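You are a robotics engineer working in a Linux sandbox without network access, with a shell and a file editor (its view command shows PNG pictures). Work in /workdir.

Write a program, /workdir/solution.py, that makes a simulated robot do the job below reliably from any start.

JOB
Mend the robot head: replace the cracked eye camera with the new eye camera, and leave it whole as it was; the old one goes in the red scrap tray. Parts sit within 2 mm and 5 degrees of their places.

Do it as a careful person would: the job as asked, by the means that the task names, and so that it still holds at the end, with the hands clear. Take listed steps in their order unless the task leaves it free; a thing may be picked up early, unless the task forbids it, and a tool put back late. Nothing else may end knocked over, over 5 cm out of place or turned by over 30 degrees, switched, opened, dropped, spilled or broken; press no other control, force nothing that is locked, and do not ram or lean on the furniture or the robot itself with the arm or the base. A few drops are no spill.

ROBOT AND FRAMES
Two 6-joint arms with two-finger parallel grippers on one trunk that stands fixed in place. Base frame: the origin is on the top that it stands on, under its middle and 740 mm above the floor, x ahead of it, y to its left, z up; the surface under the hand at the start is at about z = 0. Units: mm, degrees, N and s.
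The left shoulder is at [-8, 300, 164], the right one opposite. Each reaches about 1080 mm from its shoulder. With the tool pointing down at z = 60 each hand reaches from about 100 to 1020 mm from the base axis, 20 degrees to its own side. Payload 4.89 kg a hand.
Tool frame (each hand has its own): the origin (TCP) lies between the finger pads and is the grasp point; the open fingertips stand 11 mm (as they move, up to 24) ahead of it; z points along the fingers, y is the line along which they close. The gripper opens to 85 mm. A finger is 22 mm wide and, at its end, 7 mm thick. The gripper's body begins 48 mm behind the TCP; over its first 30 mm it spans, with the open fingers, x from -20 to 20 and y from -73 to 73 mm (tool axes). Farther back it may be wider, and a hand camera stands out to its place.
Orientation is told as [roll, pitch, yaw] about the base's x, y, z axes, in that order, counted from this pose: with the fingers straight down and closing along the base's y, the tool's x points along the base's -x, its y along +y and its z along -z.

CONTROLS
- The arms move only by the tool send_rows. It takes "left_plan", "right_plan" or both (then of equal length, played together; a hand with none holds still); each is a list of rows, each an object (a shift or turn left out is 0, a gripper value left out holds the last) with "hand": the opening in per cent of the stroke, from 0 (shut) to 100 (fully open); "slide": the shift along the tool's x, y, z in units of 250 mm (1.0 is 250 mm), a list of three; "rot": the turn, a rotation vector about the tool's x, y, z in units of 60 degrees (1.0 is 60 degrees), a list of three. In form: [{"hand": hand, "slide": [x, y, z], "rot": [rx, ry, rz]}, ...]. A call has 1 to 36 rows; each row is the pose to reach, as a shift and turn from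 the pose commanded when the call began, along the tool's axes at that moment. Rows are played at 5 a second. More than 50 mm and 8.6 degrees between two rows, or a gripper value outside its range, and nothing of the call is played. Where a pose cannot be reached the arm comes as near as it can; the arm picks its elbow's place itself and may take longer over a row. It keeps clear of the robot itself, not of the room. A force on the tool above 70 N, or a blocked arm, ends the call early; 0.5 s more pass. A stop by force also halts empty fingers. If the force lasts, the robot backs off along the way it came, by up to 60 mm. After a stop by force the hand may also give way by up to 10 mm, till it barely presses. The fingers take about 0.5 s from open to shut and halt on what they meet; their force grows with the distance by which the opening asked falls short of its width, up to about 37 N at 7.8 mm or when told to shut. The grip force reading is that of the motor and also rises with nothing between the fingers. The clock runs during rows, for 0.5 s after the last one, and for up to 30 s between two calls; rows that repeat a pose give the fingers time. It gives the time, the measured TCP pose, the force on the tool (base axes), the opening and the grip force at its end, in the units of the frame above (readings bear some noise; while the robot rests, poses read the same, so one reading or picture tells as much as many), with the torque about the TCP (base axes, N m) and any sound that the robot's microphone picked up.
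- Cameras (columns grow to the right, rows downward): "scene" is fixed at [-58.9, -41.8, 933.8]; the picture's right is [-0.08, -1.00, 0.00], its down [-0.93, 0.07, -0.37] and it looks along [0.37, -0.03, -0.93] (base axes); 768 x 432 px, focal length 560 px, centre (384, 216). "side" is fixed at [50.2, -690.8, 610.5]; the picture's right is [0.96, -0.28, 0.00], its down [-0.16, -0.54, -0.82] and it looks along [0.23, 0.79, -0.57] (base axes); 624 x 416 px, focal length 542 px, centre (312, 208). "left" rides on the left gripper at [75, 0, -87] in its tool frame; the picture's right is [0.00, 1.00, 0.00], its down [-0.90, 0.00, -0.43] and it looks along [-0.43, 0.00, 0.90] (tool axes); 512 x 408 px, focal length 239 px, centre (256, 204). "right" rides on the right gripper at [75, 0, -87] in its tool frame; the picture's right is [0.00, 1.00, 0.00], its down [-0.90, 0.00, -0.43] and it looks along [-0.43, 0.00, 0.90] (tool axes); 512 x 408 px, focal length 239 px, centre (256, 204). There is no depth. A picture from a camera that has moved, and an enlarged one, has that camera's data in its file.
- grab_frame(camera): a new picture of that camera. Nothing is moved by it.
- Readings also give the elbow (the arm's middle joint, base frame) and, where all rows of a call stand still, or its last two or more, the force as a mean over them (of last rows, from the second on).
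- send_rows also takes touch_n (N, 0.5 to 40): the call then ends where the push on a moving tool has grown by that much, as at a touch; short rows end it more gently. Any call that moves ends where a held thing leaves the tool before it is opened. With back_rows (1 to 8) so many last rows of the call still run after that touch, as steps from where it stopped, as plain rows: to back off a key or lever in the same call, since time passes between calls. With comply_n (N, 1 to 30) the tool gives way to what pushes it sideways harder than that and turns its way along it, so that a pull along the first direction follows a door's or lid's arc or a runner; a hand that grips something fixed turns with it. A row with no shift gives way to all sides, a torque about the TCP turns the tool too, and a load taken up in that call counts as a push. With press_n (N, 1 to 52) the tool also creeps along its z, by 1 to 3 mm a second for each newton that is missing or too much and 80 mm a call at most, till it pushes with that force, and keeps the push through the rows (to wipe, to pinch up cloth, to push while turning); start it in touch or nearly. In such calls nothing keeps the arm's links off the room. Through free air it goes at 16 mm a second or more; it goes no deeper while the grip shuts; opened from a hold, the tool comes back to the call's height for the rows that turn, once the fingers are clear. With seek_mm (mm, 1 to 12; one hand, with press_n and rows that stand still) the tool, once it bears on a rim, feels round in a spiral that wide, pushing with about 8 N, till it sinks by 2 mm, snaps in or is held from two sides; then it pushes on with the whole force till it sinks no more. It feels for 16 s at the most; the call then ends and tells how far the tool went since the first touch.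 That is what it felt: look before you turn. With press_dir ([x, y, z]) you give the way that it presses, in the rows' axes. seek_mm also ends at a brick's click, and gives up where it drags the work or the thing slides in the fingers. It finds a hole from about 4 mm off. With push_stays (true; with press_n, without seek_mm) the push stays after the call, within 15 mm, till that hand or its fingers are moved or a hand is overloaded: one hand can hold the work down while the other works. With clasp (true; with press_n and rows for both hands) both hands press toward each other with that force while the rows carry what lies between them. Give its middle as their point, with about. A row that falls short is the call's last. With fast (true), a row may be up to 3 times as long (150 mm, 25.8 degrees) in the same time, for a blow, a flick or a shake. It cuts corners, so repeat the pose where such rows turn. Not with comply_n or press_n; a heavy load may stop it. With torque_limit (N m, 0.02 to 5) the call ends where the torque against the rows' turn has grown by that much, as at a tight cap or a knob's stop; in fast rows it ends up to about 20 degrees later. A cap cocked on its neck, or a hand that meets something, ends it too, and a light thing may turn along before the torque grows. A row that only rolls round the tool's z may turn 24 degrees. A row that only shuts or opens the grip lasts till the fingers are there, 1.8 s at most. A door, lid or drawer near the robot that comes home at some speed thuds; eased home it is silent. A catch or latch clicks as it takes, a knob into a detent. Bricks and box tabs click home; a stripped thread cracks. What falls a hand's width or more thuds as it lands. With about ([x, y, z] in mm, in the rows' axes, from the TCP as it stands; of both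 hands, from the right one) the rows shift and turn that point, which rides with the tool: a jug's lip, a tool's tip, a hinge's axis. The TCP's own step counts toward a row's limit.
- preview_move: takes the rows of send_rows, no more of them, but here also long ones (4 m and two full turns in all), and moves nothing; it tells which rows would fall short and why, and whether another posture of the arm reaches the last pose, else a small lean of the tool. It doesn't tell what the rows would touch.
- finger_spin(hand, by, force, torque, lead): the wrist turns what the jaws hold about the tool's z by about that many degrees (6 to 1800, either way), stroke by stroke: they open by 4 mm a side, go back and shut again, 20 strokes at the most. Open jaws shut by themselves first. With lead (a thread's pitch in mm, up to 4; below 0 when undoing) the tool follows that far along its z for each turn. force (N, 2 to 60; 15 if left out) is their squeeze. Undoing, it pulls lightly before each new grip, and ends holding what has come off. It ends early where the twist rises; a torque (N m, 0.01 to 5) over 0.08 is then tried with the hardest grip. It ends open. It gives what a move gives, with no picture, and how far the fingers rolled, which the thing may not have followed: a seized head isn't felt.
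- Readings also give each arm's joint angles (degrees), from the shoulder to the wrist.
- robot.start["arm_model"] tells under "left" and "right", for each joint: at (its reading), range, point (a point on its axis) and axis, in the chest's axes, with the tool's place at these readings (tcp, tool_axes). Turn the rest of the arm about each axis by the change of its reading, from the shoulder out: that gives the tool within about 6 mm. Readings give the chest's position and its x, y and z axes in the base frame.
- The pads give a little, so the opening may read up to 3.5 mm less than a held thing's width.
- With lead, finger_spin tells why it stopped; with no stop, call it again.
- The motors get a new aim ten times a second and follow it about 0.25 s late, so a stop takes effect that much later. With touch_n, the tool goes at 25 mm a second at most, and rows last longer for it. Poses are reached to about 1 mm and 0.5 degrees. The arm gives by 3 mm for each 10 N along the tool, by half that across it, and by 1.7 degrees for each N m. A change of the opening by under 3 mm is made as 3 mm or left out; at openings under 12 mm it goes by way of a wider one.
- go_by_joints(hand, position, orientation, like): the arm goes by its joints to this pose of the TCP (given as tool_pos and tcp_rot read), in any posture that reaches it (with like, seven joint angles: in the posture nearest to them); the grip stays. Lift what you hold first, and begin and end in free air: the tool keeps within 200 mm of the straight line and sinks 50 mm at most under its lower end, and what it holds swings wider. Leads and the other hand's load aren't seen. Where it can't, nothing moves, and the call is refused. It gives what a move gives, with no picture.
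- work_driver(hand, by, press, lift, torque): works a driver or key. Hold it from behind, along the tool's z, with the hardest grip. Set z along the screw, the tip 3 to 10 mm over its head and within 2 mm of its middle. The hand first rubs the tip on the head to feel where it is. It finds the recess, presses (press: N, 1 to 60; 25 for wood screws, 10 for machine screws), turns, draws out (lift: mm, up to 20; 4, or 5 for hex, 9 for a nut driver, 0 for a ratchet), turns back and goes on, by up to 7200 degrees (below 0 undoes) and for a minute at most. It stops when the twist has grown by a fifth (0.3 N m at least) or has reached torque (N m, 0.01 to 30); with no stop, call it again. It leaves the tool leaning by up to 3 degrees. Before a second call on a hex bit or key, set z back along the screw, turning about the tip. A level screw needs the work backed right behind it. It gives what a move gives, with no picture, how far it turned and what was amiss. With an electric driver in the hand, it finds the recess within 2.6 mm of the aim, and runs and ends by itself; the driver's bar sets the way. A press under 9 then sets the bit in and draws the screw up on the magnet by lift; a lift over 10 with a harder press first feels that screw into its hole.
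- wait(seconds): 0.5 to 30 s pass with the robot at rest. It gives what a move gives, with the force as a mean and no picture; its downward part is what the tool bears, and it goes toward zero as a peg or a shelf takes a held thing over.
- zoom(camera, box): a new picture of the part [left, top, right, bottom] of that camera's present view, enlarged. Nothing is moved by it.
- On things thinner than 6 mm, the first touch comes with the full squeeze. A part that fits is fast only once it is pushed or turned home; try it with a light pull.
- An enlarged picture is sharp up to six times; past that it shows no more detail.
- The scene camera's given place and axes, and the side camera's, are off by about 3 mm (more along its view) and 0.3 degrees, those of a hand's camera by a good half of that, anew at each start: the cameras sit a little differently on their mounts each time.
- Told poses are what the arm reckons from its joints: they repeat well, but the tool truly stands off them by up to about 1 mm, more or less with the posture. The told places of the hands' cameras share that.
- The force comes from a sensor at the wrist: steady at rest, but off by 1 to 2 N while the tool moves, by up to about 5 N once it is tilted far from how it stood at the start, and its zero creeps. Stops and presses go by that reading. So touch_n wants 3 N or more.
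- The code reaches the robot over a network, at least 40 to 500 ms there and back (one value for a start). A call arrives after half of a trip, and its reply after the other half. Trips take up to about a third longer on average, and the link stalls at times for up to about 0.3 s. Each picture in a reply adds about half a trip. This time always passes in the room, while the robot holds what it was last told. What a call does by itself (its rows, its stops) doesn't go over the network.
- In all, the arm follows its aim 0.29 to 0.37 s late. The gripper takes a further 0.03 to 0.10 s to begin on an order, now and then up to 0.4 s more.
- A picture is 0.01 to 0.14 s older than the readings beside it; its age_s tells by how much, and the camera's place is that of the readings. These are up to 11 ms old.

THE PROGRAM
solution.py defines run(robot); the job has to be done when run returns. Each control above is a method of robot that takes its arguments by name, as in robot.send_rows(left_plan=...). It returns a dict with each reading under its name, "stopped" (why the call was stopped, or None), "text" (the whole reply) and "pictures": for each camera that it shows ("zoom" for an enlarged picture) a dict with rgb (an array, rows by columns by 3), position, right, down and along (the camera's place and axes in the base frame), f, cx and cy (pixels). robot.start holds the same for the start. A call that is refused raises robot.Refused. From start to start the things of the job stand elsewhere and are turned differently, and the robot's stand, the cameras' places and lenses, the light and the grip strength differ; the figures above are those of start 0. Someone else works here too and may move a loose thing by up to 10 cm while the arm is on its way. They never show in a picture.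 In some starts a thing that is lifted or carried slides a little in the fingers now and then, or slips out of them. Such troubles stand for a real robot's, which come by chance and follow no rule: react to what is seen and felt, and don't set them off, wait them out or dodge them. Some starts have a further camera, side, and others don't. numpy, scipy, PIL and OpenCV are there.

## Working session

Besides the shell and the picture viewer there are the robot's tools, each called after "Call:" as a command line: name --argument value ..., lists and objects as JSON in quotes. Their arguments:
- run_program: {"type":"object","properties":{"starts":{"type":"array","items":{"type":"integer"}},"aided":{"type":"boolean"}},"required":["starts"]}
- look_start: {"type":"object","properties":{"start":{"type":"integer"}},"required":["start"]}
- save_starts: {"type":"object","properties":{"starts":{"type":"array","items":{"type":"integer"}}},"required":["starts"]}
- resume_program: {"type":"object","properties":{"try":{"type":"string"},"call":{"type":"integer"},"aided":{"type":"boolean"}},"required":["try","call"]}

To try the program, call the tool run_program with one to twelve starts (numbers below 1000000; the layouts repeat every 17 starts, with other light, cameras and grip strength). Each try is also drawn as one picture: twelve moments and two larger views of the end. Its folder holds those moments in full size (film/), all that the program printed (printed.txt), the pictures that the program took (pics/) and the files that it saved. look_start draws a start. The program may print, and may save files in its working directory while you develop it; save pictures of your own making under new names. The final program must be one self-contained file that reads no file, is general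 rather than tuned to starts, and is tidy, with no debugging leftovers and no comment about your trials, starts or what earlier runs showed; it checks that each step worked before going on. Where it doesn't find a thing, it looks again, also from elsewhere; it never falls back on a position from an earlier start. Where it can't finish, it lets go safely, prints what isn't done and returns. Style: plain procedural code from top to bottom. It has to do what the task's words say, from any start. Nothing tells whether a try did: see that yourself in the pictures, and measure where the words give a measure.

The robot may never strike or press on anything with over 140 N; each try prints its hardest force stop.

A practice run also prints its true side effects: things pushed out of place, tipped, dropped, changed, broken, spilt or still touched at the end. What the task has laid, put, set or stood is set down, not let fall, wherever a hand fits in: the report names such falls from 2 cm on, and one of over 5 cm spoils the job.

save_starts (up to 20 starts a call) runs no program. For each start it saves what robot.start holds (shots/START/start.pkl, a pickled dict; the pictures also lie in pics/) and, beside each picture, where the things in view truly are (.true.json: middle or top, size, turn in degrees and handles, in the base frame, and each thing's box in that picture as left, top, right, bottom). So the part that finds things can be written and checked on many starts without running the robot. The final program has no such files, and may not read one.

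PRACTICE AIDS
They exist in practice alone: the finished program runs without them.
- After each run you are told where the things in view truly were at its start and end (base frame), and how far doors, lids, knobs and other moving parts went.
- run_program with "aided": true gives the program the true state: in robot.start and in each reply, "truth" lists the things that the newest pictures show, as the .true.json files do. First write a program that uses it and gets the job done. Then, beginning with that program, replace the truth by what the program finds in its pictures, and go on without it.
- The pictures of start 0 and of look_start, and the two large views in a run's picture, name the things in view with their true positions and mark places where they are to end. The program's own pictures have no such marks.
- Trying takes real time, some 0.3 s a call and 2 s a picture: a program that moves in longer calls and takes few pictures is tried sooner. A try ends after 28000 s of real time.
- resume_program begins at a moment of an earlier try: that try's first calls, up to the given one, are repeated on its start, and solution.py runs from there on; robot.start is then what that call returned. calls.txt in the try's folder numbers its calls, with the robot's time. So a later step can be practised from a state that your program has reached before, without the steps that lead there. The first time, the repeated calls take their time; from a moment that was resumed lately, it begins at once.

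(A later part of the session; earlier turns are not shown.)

```bash
cd /workdir && ls && wc -l src/*.py && cat src/e_arm.py
```

```text
ba.pkl
ba.py
ba2.pkl
ba2.py
build.py
cases.pkl
devlib.py
dims.json
dims.py
drop.py
drop_cfg.py
dv.py
e1.py
ed.py
ex1.py
ex2.py
ex3.py
ex4.py
ex5.py
ex6.py
ex7.py
hook.py
m1.png
m2.png
mc.py
mkdrop.sh
mont.py
pics
probe.py
runs
shots
showlog.py
solution.py
src
src_018
st.py
start0
states.pkl
t1.py
t10.py
t11.py
t12.py
t13.py
t2.py
t3.py
t4.py
t5.py
t6.py
t7.py
t8.py
t9.py
vv.py
  173 src/a_geometry.py
  119 src/b_things.py
  118 src/c_edges.py
  198 src/d_colours.py
  287 src/e_arm.py
  291 src/f_looking.py
  212 src/g_planning.py
  193 src/h_handling.py
  177 src/i_job.py
 1768 total
# ---------------------------------------------------------------- the arm

DOWN = frame(axes=np.diag([-1.0, 1, -1]))
SHOULDER = np.array([60.0, -420, 164])
CEILING, BACK_WALL = 262, 612
OPEN_SPACE, LEFT_PARK = (300, -220), (440, 300, CEILING)
ROBOT = model([prism(circle(110), 0, 900, DARK), prism(rectangle(90, 50), 0, 110, DARK, shift(40, 0, 0)),
               prism(rectangle(160, 290), 0, 230, DARK, shift(60, 355, 0)),
               prism(circle(160), 0, 100, DARK, shift(60, -420, 0))])

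job = types.SimpleNamespace()


class Mishap(Exception):
    """A step went otherwise than planned; it may be tried again after a new look."""


def tool_at(place, yaw):
    return shift(*place) @ turn('z', yaw) @ DOWN


def raised(pose, by):
    return shift(0, 0, by) @ pose


def at_height(pose, height):
    return raised(pose, max(height - pose[2, 3], 0))


def read_tool(hand='right'):
    return shift(*job.reading[hand + '_tool_pos']) @ turn('xyz', job.reading[hand + '_tcp_rot']) @ DOWN


def read_force():
    return np.array(job.reading['right_wrist_force'], float)


def read_gap():
    return float(np.clip(job.reading['right_finger_gap'], 0, 85))


def posture(tool):
    """The right arm at this tool pose: is it within reach, its wrist's yaw, and spheres round its links."""
    along = tool[:3, 2]
    wrist = tool[:3, 3] - 242 * along - SHOULDER
    swing = np.arctan2(wrist[1], wrist[0]) - np.arcsin(min(135 / norm(wrist[:2]), 1))
    out, side = np.array([np.cos(swing), np.sin(swing), 0]), np.array([-np.sin(swing), np.cos(swing), 0])
    pitch = np.arctan2(-along @ out, -along[2])
    link = np.cos(pitch) * out - np.sin(pitch) * UP
    knuckle = wrist - 100 * link - 135 * side
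    span = np.clip(norm(knuckle), 40, 816)
    lift = np.arctan2(knuckle @ out, knuckle[2]) - np.arccos((425 ** 2 + span ** 2 - 392 ** 2) / (850 * span))
    elbow = 425 * (np.sin(lift) * out + np.cos(lift) * UP)
    roll = np.degrees(np.arctan2(tool[:3, 0] @ np.cross(link, along), -tool[:3, 0] @ link))
    within = (norm(wrist[:2]) > 150 and 135 < span < 790 and lift > np.radians(-88)
              and abs(along @ side) < 0.93 and abs(roll) < 165)
    centres = [wrist, wrist + 15 * link, wrist - 100 * link, knuckle + 60 * side,
               *(knuckle + share * (elbow - knuckle) for share in (0, 0.15, 0.3, 0.5))]
    return within, np.degrees(swing) - roll, np.c_[SHOULDER + np.array(centres), np.full(8, 62)]


@functools.cache
def gripper_spheres(gap):
    """The gripper as spheres (x, y, z, radius) in the tool's frame: the fingers bare, the rest with room to spare."""
    tip, inner = tip_reach(gap), gap / 2
    half = [(inner + y, x, tip - z, 0)
            for x in np.linspace(-11, 11, 7) for y in (0, 3.5, 7) for z in (0, 4, 9, 16, 26)]
    half += [(inner + 13.5, x, tip - z, 0) for x in (-7.5, 0, 7.5) for z in (6, 10, 16, 26)]
    half += [(inner + 13, 0, tip - 42, 17), (inner + 18, 0, tip - 58, 25), (20, 0, -68, 30)]
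    half += [(inner / 4 + 42, x, -66, 27) for x in (-6, 6)]
    bulk = [(0, 0, -92, 50), (0, 0, -130, 52), (0, 0, -180, 57), (81, 0, -100, 34), (52, 0, -115, 24)]
    return np.vstack([np.array(mirrored(half))[:, [1, 0, 2, 3]], bulk])


def spheres_at(tool, gap):
    local = gripper_spheres(round(gap))
    return np.vstack([np.c_[apply(tool, local[:, :3]), local[:, 3]], posture(tool)[2]])


def clearance(spheres, obstacles):
    """The least distance of the spheres to the obstacles, the table and whatever else stands about."""
    points, radius = spheres[:, :3], spheres[:, 3]
    free = [points[:, 2], BACK_WALL - points[:, 0], wall_distance(points) + 0.3 * points[:, 2]]
    least = (np.array(free) - radius).min()
    for shape, pose in obstacles:
        near = norm(points - apply(pose, shape['middle'])) < shape['radius'] + radius + 30
        if near.any():
            least = min(least, (distance_to(points[near], shape, pose) - radius[near]).min())
    return least


def kind_of(part):
    return part.split()[-1]


def shape_of(name):
    return head_model(tuple(sorted(job.fitted.items()))) if name == 'head' else SHAPES[name]


def things(*without):
    return [(shape_of(name), pose) for name, pose in job.places.items() if name not in without]


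def lost(part):
    return part not in job.fitted and part not in job.places and part != job.held


def only(name):
    return [(SHAPES[name], job.places[name])] if name in job.places else []


def carried(tool):
    return [(SHAPES[job.held], tool @ job.grip)] if job.held else []


def between(start, goal, step):
    """Poses from start to goal: a straight line, turning the way that the wrist can."""
    ends = []
    for tool in (start, goal):
        lean = unit(np.cross(-UP, tool[:3, 2])) * np.arccos(np.clip(-tool[2, 2], -1, 1))
        yaw, wrist_yaw = heading(twist(np.r_[0, 0, 0, -lean]) @ tool @ DOWN), posture(tool)[1]
        ends.append(np.r_[tool[:3, 3], lean, wrist_yaw + (yaw - wrist_yaw + 180) % 360 - 180])
    change = ends[1] - ends[0]
    count = int(max(norm(change[:3]) / step, (np.degrees(norm(change[3:6])) + abs(change[6])) / 8)) + 1
    return [twist(end[:6]) @ turn('z', end[6]) @ DOWN for end in np.linspace(*ends, count + 1)[1:]]


def rows_for(poses, start, gap=None):
    rows, last = [], np.zeros(3)
    for pose in poses:
        step = untwist(inverse(start) @ pose)
        last = min((step[3:] + rounds * 2 * np.pi * unit(step[3:]) for rounds in (0, -1, 1)),
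                   key=lambda rotation: norm(rotation - last))
        rows.append(dict(slide=(step[:3] / 250).tolist(), rot=(np.degrees(last) / 60).tolist()))
        if gap is not None:
            rows[-1]['hand'] = float(np.clip(gap / 0.85, 0, 100))
    return rows


def follow_aim(goal, free):
    """Keeps track of the commanded pose, from which rows count: a Kalman filter fed by readings in free air."""
    spread = np.eye(6)
    spread[:3, 3:] = np.cross(goal[:3, 3] - job.aim[:3, 3], np.eye(3))
    job.aim, job.doubt = goal, spread @ job.doubt @ spread.T + np.diag([0.002] * 3 + [1e-8] * 3)
    if free:
        tool = read_tool()
        miss = np.r_[tool[:3, 3] - goal[:3, 3], untwist(tool @ inverse(goal))[3:]]
        gain = job.doubt @ np.linalg.inv(job.doubt + np.diag([0.1] * 3 + [0.0025 ** 2] * 3))
        job.aim, job.doubt = displaced(goal, gain @ miss), job.doubt - gain @ job.doubt


def reset_aim():
    job.aim, job.doubt = read_tool(), np.diag([4.0] * 3 + [0.005 ** 2] * 3)


def play(poses, gap=None, free=True, **options):
    """Plays the poses in one call.  Tells whether it ran to its end; raises if the held part is gone."""
    job.reading = job.robot.send_rows(right_plan=rows_for(poses, job.aim, gap), **options)
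    job.sounds += ''.join(line for line in job.reading['text'].splitlines() if line.startswith('heard'))
    miss, angle = apart(read_tool(), poses[-1])
    ended = not job.reading['stopped'] and 'out of reach' not in job.reading['text']
    if ended and options.keys() <= {'touch_n'} and not (free and (miss > 4 or angle > 2)):
        follow_aim(poses[-1], free)
    else:
        reset_aim()
    if job.held and read_gap() < max(job.width - 5, job.width / 2):
        part, job.held, job.dropped = job.held, None, True
        job.last_seen[part] = job.aim[:3, 3]
        set_fingers(job.width + 6)
        raise Mishap(f'the {part} slipped out of the fingers')
    return ended


def move(goal, gap=None, step=40, free=True, **options):
    """Goes straight to the goal.  Tells whether it got there."""
    poses = between(job.aim, goal, step)
    for _ in range(len(poses) // 18):
        if not play(poses[:17], gap, free, **options):
            return False
        poses = poses[17:]
    return play(poses + [goal], gap, free, **options)


def set_fingers(gap, **options):
    play([job.aim] * 3, gap, free=False, **options)


def reachable(poses):
    """Can the arm go from where it is through these poses without meeting the robot itself?"""
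    if not all(posture(pose)[0] for pose in poses):
        return False
    path = [pose for a, b in zip([job.aim] + poses, poses) for pose in between(a, b, 150)]
    path = path[::-1][::len(path) // 36 + 1][::-1]
    return not any('fall short' in key for key in job.robot.preview_move(right_plan=rows_for(path, job.aim)))


def cruise_height(*tools):
    """The TCP's height at which the hand and its load, turned like these poses, pass over every thing."""
    tallest = max([apply(pose, shape['corners'])[:, 2].max() for shape, pose in things('leaflet')], default=CEILING)
    hang = 0
    for tool in tools:
        spheres = spheres_at(tool, 20)
        lows = [(spheres[:, 2] - spheres[:, 3]).min()]
        lows += [apply(pose, shape['corners'])[:, 2].min() for shape, pose in carried(tool)]
        hang = max(hang, tool[2, 3] - min(lows))
    return min(tallest + hang + 14, CEILING)


def way_is_clear(corners, obstacles, margin):
    """Do the hand and its load keep that far from the obstacles between these corners?"""
    for a, b in zip(corners, corners[1:]):
        for tool in between(a, b, 20):
            load = [np.c_[apply(pose, shape['skin'][::5]), 0 * shape['colours'][::5]] for shape, pose in carried(tool)]
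            if clearance(np.vstack([spheres_at(tool, read_gap()), *load]), obstacles) < margin:
                return False
    return True


def ways_to(goal):
    """Yields the corners of ways to the place over the goal: a load goes low if it can, else over every thing.

    Near the robot's own body or the leaflet the hand may have to go out to the middle of the table to turn.
    """
    height = max(cruise_height(job.aim, goal), min(goal[2, 3], job.aim[2, 3]))
    for low in np.arange(max(goal[2, 3], job.aim[2, 3]), height - 25, 25) if job.held else ():
        corners = [at_height(job.aim, low), at_height(goal, low)]
        if way_is_clear(corners, things(), 10):
            yield corners
            break
    last, middle = at_height(goal, height), (*OPEN_SPACE, height)
    for first in at_height(job.aim, height), at_height(job.aim @ shift(0, 0, -35), height):
        for detour in [], [frame(middle, first[:3, :3]), frame(middle, last[:3, :3])], [tool_at(middle, 20)]:
            if way_is_clear([first, *detour, last], only('leaflet'), 1):
                yield [first, *detour, last]
        if first[2, 2] < -0.98 or job.aim[2, 3] > height - 10:
            break


def route(goal, *then):
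    """The corners of a way to the place over the goal, from which the arm can go on to these poses; or None."""
    return next((corners for corners in ways_to(goal) if reachable([*corners, goal, *then])), None)


def first_reachable(choices, poses_of):
    """The first of the choices whose tool poses the arm can get to; or None."""
    refused = list(job.bumps)
    for choice in choices:
        poses = poses_of(choice)
        if not any(np.all(np.array(apart(pose, other)) < (25, 8)) for pose in poses[:2] for other in refused):
            if route(*poses):
                return choice
            refused.append(poses[0])
        if len(refused) > 30:
            break
    return None


def travel(goal, gap=None):
    """Goes up, across and down to the goal; wherever it is below the tallest thing it feels its way."""
    corners = route(goal)
    if corners is None:
        raise Mishap('the arm cannot get there')
    feeling = {'touch_n': 10} if corners[-1][2, 3] < cruise_height(job.aim, goal) - 20 else {}
    for number, corner in enumerate(corners):
        if max(apart(job.aim, corner)) > 1:
            if not move(corner, gap if number else None, 30 if job.held else 45, **feeling):
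                raise Mishap('the arm was stopped on its way')
    if goal[2, 3] < job.aim[2, 3] - 2:
        approach(goal, gap)


def approach(goal, gap=None):
    if not move(goal, gap, touch_n=7):
        job.bumps = job.bumps[-3:] + [goal]
        raise Mishap('the hand met something on its way down')


def park_left_arm():
    """Lowers the left hand and holds it out ahead, where neither it nor its shoulder is in the way of the right."""
    start = read_tool('left')
    corners, poses = [start, raised(start, CEILING - start[2, 3]), tool_at(LEFT_PARK, -90)], []
    for a, b in zip(corners, corners[1:]):
        count = int(max(np.array(apart(a, b)) / (35, 8))) + 1
        poses += [a @ twist(untwist(inverse(a) @ b) * (k + 1) / count) for k in range(count)] + [b]
    job.reading = job.robot.send_rows(left_plan=rows_for(poses, start) + rows_for(poses[-1:], start, 15))
```

```bash
cd /workdir && cat src/g_planning.py src/h_handling.py
```

```text
# ---------------------------------------------------------------- choosing grasps and resting places

FROM_ABOVE = turn('z', 90) @ DOWN
READY, STANDABLE, MOVABLE = range(3)
BACK_OFF, WALL = 48, 3
ATTITUDES = {'eye': [turn(*tip) for tip in (('x', 0), ('x', -90), ('y', 90), ('y', -90), ('x', 90), ('x', 180))],
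             'ear': [turn('x', angle) for angle in (0, -90, 90)],
             'cap': [turn(*tip) for tip in (('x', 0), ('x', -90), ('y', 90), ('y', -90), ('x', 90))]}
PUSHING = [turn('z', toward) @ turn('y', lean) @ turn('z', yaw - toward) @ DOWN for lean in (0, 25, 50)
           for toward in range(0, 360, 45 if lean else 360) for yaw in (0, 45, -45, 90, -90, 135, -135, 180)]


def grasps_round(pinch, width, face, for_seat=False, angles=range(-180, 180, 5)):
    """Tool poses in a part's frame that close along the y axis of pinch on faces of that size, width apart.

    Each row holds the pose, the width, the share of the face that the pads cover, their sideways offset
    and whether the part can be put into its seat with this grasp.
    """
    shares = np.linspace(-0.45, 0.45, 9)
    spots, rows = np.array([(x, 0, z) for x in shares * face[0] for z in shares * face[1]]), []
    asides, depths = (0, -4, 4, -8, 8), (9.5, 7, 5, 3, 1, -1.5, -4)
    for angle, flip, aside, depth in itertools.product(angles, (0, 180), asides, depths):
        tip = turn('y', angle) @ turn('z', flip) @ shift(aside, 0, depth)
        local = apply(inverse(tip), spots)
        cover = np.mean((np.abs(local[:, 0]) < 11) & (local[:, 2] < 0))
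        if cover > 0.25:
            seats = for_seat and flip == 0 and abs(angle) <= 25 and abs(aside) <= 4 and cover > 0.6
            rows.append((pinch @ tip @ shift(0, 0, -tip_reach(width)), width, cover, abs(aside), seats))
    return rows


@functools.cache
def grasp_table(kind):
    if kind == 'eye':
        rows = (grasps_round(FROM_ABOVE, 24, (18, 23), True)
                + grasps_round(shift(0, -6, 0) @ DOWN, 30, (15, 15))
                + grasps_round(shift(0, 0, -4) @ turn('x', 90) @ DOWN, 31, (13, 9)))
    elif kind == 'ear':
        rows = (grasps_round(shift(0, 0, 6) @ FROM_ABOVE, 30, (13, 12), True)
                + grasps_round(shift(0, 0, 14) @ DOWN, 13, (20, 22)))
    else:
        rows = [row for yaw in (0, -30, 30, -60, 60, -90, 90)
                for row in grasps_round(KNOB @ shift(0, 0, 10) @ turn('z', yaw) @ FROM_ABOVE, 40, (10, 19), True)]
        for wall in shift(0, 44.5, 10), shift(50.5, -5, 10) @ turn('z', 90), shift(-50.5, -5, 10) @ turn('z', 90):
            rows += grasps_round(wall, WALL, (24, 20), angles=range(-55, 56, 5))
    return [np.array(column) for column in zip(*rows)]


def lean_of(tools):
    return np.degrees(np.arccos(np.clip(-tools[..., 2, 2], -1, 1)))


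def clear_of_table(tools, widths):
    """Which of these tool poses keep the fingers and the camera off the table."""
    lowest = (tools[:, 2, 3] + tools[:, 2, 2] * tip_reach(widths) - 11 * np.abs(tools[:, 2, 0])
              - (widths / 2 + 7) * np.abs(tools[:, 2, 1]))
    return (lowest > 1.4) & ((tools @ (81, 0, -100, 1))[:, 2] > 38) & (lean_of(tools) < 62)


def resting(shape, attitude):
    """The pose of the shape on the table, turned like the attitude, with its middle over the origin."""
    return shift(*-apply(attitude, shape['middle'])[:2], -apply(attitude, shape['corners'])[:, 2].min()) @ attitude


def backed(tool, by=BACK_OFF):
    return tool @ shift(0, 0, -by)


def way_in(tool):
    return [backed(tool), tool]


def way_down(tool):
    return [raised(tool, 35), tool, backed(tool), at_height(backed(tool), cruise_height(tool))]


def opening_at(tool, width, obstacles, between_fingers=()):
    """An opening with which the fingers get to the tool pose and away again, or None."""
    obstacles = obstacles + [(ROBOT, np.eye(4))]
    if not (posture(tool)[0] and posture(backed(tool))[0]) or clearance(spheres_at(tool, width), obstacles) < 1.4:
        return None
    for gap in (width + 11, width + 5.5):
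        sweep = np.vstack([spheres_at(backed(tool, by), gap) for by in (0, 12, 28, BACK_OFF)])
        if clearance(sweep, [*obstacles, *between_fingers]) > 1.4:
            return gap
    return None


def suits_seat(part, grasp, width):
    """Is there room for the fingers when the part is put into its seat with this grasp?"""
    head = job.places['head']
    rest = [pair for pair in job.fitted.items() if pair[0] != part and comes_before(pair[0], part)]
    tool = head @ SEATS[job.seat_of[part]] @ grasp
    return opening_at(tool, width, [(head_model(tuple(sorted(rest))), head), *only('leaflet')]) is not None


def comes_before(first, second):
    """May the first part be in the head while the second is put in?"""
    order = ('eye', 'cap', 'ear')
    return order.index(kind_of(first)) <= order.index(kind_of(second)) and first != 'cracked eye'


def grasp_choices(part, pose, obstacles):
    """Yields (pose, grasp, width, opening, use) for the ways to take the part, the most useful first."""
    grasps, widths, cover, aside, for_seat = grasp_table(kind_of(part))
    off = lean_of(grasps)
    rests = [resting(SHAPES[part], attitude) @ grasps for attitude in ATTITUDES[kind_of(part)]]
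    rests = np.array([np.where(clear_of_table(tools, widths), lean_of(tools), np.inf) for tools in rests])
    use, least = np.where(for_seat, READY, np.where(rests[0] < 90, STANDABLE, MOVABLE)), rests.min(0)
    poses = [pose, pose @ turn('z', 180)] if kind_of(part) == 'ear' else [pose]
    choices = []
    for number, pose in enumerate(poses):
        tools = pose @ grasps
        lean = lean_of(tools)
        cost = np.choose(use, [off + 0.3 * lean, 300 + np.maximum(off, lean) + 0.2 * lean,
                               600 + 0.3 * off + 0.7 * np.maximum(least, lean)])
        cost += 50 * (1 - cover) + aside + 25 * number + 20 * np.abs(grasps[:, 2, 1]) + 10 * np.abs(grasps[:, 1, 1])
        choices += [(cost[k], k, pose) for k in np.flatnonzero(clear_of_table(tools, widths) & (least < 90))]
    for _, k, pose in sorted(choices, key=lambda choice: choice[0]):
        gap = opening_at(pose @ grasps[k], widths[k], obstacles, [(SHAPES[part], pose)] if widths[k] > WALL else [])
        if gap and (use[k] != READY or part == 'cracked eye' or suits_seat(part, grasps[k], widths[k])):
            yield pose, grasps[k], widths[k], gap, use[k]


def plan_grasp(part, pose, obstacles):
    return first_reachable(grasp_choices(part, pose, obstacles), lambda choice: way_in(choice[0] @ choice[1]))


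def room_round(points, obstacles):
    """How much room there is for the hand at these places."""
    return np.min([distance_to(points + height * UP, *thing) for height in (3, 20, 60)
                   for thing in obstacles + [(ROBOT, np.eye(4))]] + [wall_distance(points) - 25], axis=0)


def push_choices(part):
    """Yields (start, end, opening) for pushes with the fingertips that bring the part to roomier ground."""
    shape, pose, obstacles = SHAPES[part], job.places[part], things(part)
    skin, middle = apply(pose, shape['skin']), apply(pose, shape['middle'])
    low, high = skin[:, 2].min(), skin[:, 2].max()
    ways, far = np.c_[circle(2), np.zeros(24)], 75 if low < 15 else 30
    behind = (ways @ (middle - skin).T).max(1)
    cost = 0.4 * behind - room_round(middle + far * ways, obstacles).clip(None, 70)
    cost += (260 - norm((middle + far * ways - SHOULDER)[:, :2])).clip(0)
    for number in np.argsort(cost):
        way = ways[number]
        if all(distance_to(skin + share * far * way, *thing).min() > -1 for share in (0.1, 0.4) for thing in obstacles):
            for attitude in PUSHING:
                start = shift(*middle - (behind[number] + 17) * way) @ attitude @ shift(0, 0, -tip_reach(0))
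                fingers = spheres_at(start, 6)
                start = raised(start, (0.4 * low + 0.6 * high) - (fingers[:, 2] - fingers[:, 3]).min())
                gap = opening_at(start, 0, obstacles, [(shape, pose)])
                path = [shift(*share * far * way) @ start for share in (0.3, 0.6, 1)]
                if gap and all(opening_at(tool, gap - 5.5, obstacles) for tool in path):
                    yield start, path[-1], gap


def free_spots(radius):
    """Bare places on the table with that much room round them: near, roomy and so far unused ones first."""
    cells = CELLS[job.bare]
    reach = norm(cells[:, :2] - SHOULDER[:2])
    handy = (reach > 270) & (reach < 740) & (cells[:, 0] > 140) & (cells[:, 0] < 440) & (cells[:, 1] < 300)
    cells, elbow_room = cells[handy], job.elbow_room[job.bare][handy]
    room = room_round(cells, things())
    cost = norm(cells - job.aim[:3, 3]) + 0.7 * norm(cells - job.places['head'][:3, 3])
    cost += 6 * (radius + 45 - room).clip(0) + (160 - wall_distance(cells)).clip(0)
    cost += 10 * (radius - elbow_room).clip(0) + 4 * (240 - norm(cells[:, :2] - LEFT_PARK[:2])).clip(0)
    cost += 60 * sum(norm(cells[:, :2] - spot[:2]) < 45 for spot in job.used_spots)
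    spots = []
    for cell in cells[np.argsort(cost)][room[np.argsort(cost)] > radius]:
        if all(norm(cell - other) > 45 for other in spots):
            spots.append(cell)
    return spots[:12]


def rest_choices(spots, attitudes):
    """Yields (pose, opening) for the ways to set the held part down on the spots, with little turning first."""
    shape, now = SHAPES[job.held], posture(job.aim)[1]
    for attitude, spot in itertools.product(attitudes, spots):
        poses = [shift(*spot) @ turn('z', yaw) @ resting(shape, attitude) for yaw in range(0, 360, 20)]
        for pose in sorted(poses, key=lambda pose: abs(posture(pose @ inverse(job.grip))[1] - now)):
            gap = opening_at(pose @ inverse(job.grip), job.width, things())
            if gap:
                yield pose, gap


def can_take(part, pose, use):
    """Could the part be taken from this pose with a grasp that is at least that useful?"""
    choice = next(grasp_choices(part, pose, things(part)), None)
    return (choice is not None and choice[4] <= use
            and reachable([tool_at((*OPEN_SPACE, 200), 20), *way_in(choice[0] @ choice[1])]))


def handy(part, pose):
    """Would the job get on if the part lay in this pose?"""
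    if tilt(pose) > 5:
        return can_take(part, pose, STANDABLE)
    tools = [pose @ shift(0, 0, 30) @ FROM_ABOVE @ turn('z', spare) for spare in (-25, 25)]
    roomy = all(posture(tool)[0] and clearance(spheres_at(tool, 45), things() + [(ROBOT, np.eye(4))]) > 4
                for tool in tools)
    return (roomy and reachable([tool_at((*OPEN_SPACE, 200), 20), tools[0]])
            and (kind_of(part) != 'eye' or can_take(part, pose @ NODDING, READY)))


def plan_rest(*wishes):
    """The first of the choices for setting the held part down that the arm can reach."""
    for choices in wishes:
        choice = first_reachable(choices, lambda choice: way_down(choice[0] @ inverse(job.grip)))
        if choice:
            return choice
    raise Mishap(f'there is no place to set the {job.held} down')


# ---------------------------------------------------------------- handling parts

ENTRY = {'eye': 8.3, 'ear': 12.0, 'cap': 40.0}


def close_on(part, grasp, width):
    """Shuts the fingers on the part and checks that they hold it."""
    job.force_zero = read_force()
    set_fingers(0)
    if abs(read_gap() - width) > min(3.5, 0.7 * width):
        set_fingers(width + 8)
        raise Mishap(f'the fingers did not close on the {part} as they should')
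    job.held, job.width, job.grip, job.dropped = part, read_gap(), inverse(grasp), False


def let_go(gap):
    """Opens the fingers and draws them back.  Gives the pose in which the part was left."""
    pose, job.held = read_tool() @ job.grip, None
    set_fingers(gap)
    move(backed(job.aim), step=8)
    return pose


def felt():
    return read_force() - job.force_zero


def nudge(rise):
    """A small step up or down in which the hand also yields to what pushes it sideways."""
    side = felt()[:2]
    side = 0.13 * side * (norm(side) > 1.2)
    if not play([shift(*side, rise) @ job.aim], free=False):
        raise Mishap('the arm was stopped')


def push_aside(part):
    """Pushes a loose part gently to another place and finds it again."""
    choice = first_reachable(push_choices(part), lambda choice: [*way_in(choice[0]), choice[1], backed(choice[1])])
    if choice is None:
        raise Mishap(f'the fingers cannot get at the {part}')
    start, end, gap = choice
    travel(backed(start), gap)
    approach(start)
    if not move(end, step=6, free=False, touch_n=6):
        job.bumps = job.bumps[-3:] + [start]
    pushed = job.aim[:3, 3] - start[:3, 3]
    move(backed(job.aim), step=12, free=False, touch_n=10)
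    if not examine(part, lose_track(part) + 0.85 * pushed):
        raise Mishap(f'the {part} is not where it was pushed')


def grasp_for(part):
    """Plans how to take a loose part.  Where it lies too awkwardly, it is first pushed aside."""
    if part not in job.places:
        locate(part)
    for _ in range(4):
        choice = plan_grasp(part, job.places[part], things(part))
        if choice:
            return choice
        push_aside(part)
    raise Mishap(f'the fingers cannot get at the {part}')


def pick_up(part):
    """Takes a loose part and lifts it."""
    job.places[part], grasp, width, gap, _ = grasp_for(part)
    travel(backed(job.places[part] @ grasp), gap)
    planned, there = job.places[part], track_part(part, 0.66)
    pose = job.places[part]
    lose_track(part)
    if not there or apart(planned, pose)[1] > 15:
        raise Mishap(f'the {part} is not where it was')
    move(backed(pose @ grasp))
    approach(pose @ grasp)
    close_on(part, grasp, width)
    if not move(raised(job.aim, 25), step=5, touch_n=12):
        let_go(gap)
        raise Mishap(f'the {part} catches on something')
    measure_grip()


def set_down(pose, gap, ground):
    """Sets the held part down gently in that pose, where the ground has that colour."""
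    part = job.held
    travel(raised(pose @ inverse(job.grip), 35))
    check_place(apply(pose, SHAPES[part]['middle']), SHAPES[part]['radius'], ground)
    measure_grip()
    tool = pose @ inverse(job.grip)
    approach(raised(tool, 5))
    job.force_zero = read_force()
    if move(raised(tool, -7), step=1, free=False, touch_n=3):
        raise Mishap(f'the {part} met no support')
    if felt()[2] > 3:
        nudge(0.25 * (felt()[2] - 1))
    job.places[part] = let_go(gap)
    job.used_spots.append(pose[:3, 3])
    if not (track_part(part, 0.75) or examine(part, lose_track(part))):
        raise Mishap(f'the {part} did not stay where it was set down')


def check_place(point, radius, colour):
    """Makes sure that the place under the hand still shows nothing but that colour."""
    view = look()
    ring = np.vstack([circle(2 * radius * share) for share in (0.4, 0.8, 1.2)])
    pixels, _ = project(view, np.c_[ring + point[:2], np.zeros(len(ring))])
    seen = colours_at(colours_without(view, carried(view['tool']), 4), pixels)
    if np.sum((seen != colour) & (seen != UNSEEN)) > 6 + 0.15 * np.sum(seen == colour):
        raise Mishap('the place is not as it was')


def park():
    """Sets the held part down on the bare table: upright if it can be done, and handy to take up again."""
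    part, spots = job.held, free_spots(SHAPES[job.held]['radius'] + 12)
    attitudes = [attitude for attitude in ATTITUDES[kind_of(part)] if lean_of(attitude @ inverse(job.grip)) < 70]
    attitudes.sort(key=lambda attitude: lean_of(attitude @ inverse(job.grip)) * (tilt(attitude) > 0))
    good = (choice for choice in rest_choices(spots, attitudes) if handy(part, choice[0]))
    set_down(*plan_rest(good, rest_choices(spots, attitudes)), WOOD)


def pull_out(part):
    """Takes a part out of the head, straight up and without lifting the head."""
    seat = SEATS[job.fitted[part]]
    choice = plan_grasp(part, job.places['head'] @ seat, things('head') + [head_without(part)])
    if choice is None:
        raise Mishap(f'the fingers cannot get at the {part}')
    pose, grasp, width, gap, _ = choice
    seat = inverse(job.places['head']) @ pose
    tool = pose @ grasp
    travel(at_height(tool, cruise_height(tool)), gap)
    measure_head()
    approach(raised(job.places['head'] @ seat @ grasp, 22))
    measure_head()
    check_seat(part)
    approach(job.places['head'] @ seat @ grasp)
    close_on(part, grasp, width)
    start = read_tool()[2, 3]
    nudge(0)
    while kind_of(part) != 'cap' and read_tool()[2, 3] - start < ENTRY[kind_of(part)]:
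        if felt()[2] < -12:
            while felt()[2] < -2:
                nudge(-1.5)
            let_go(gap)
            raise Mishap(f'the {part} sticks')
        nudge(1.2 if felt()[2] < -1.5 or read_tool()[2, 3] - start < 3 else 2.5)
    job.seat_of[part] = job.fitted.pop(part)
    if not move(raised(job.aim, 46 if part == 'cap' else 22), step=5, touch_n=10):
        raise Mishap(f'the {part} catches on the head')


def push_home(part, height):
    """Pushes the held part down till the TCP is at that height and the part has snapped in.  Tells whether it did."""
    for _ in range(24):
        left, force = read_tool()[2, 3] - height, felt()[2]
        if part == 'cap' and force > 4 and left < 1.3 or part != 'cap' and 'snap' in job.sounds:
            return True
        if force > (13 if left > ENTRY[kind_of(part)] - 1.5 or part == 'cap' else 30) or left < -4:
            return force > 30 and abs(left) < 1.5
        nudge(-1.3)
    return False


def put_in(part):
    """Puts the held part into its seat and lets go of it."""
    seat, entry = SEATS[job.seat_of[part]], ENTRY[kind_of(part)]

    def seated():
        return job.places['head'] @ seat @ inverse(job.grip)

    behind = job.places['head'][:3, 1] * (35 if part == 'cap' else 10)
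    travel(shift(*behind) @ at_height(seated(), cruise_height(seated())))
    measure_head()
    measure_grip()
    if part != 'cap':
        approach(raised(seated(), entry + 22))
        measure_head()
        measure_grip()
    move(at_height(seated(), job.aim[2, 3]))
    gap = opening_at(seated(), job.width, things()) or job.width + 5.5
    approach(raised(seated(), entry + 4))
    job.force_zero, job.sounds = read_force(), ''
    move(raised(seated(), -3), step=2 if part == 'cap' else 1.2, free=False, touch_n=5)
    height = seated()[2, 3]
    if not push_home(part, height):
        move(at_height(job.aim, height + entry + 15), step=4, free=False)
        raise Mishap(f'the {part} did not go home')
    if felt()[2] > 3:
        nudge(0.28 * (felt()[2] - 2))
    let_go(gap)
    job.fitted[part] = job.seat_of[part]
    measure_head()
    check_seat(part)
```

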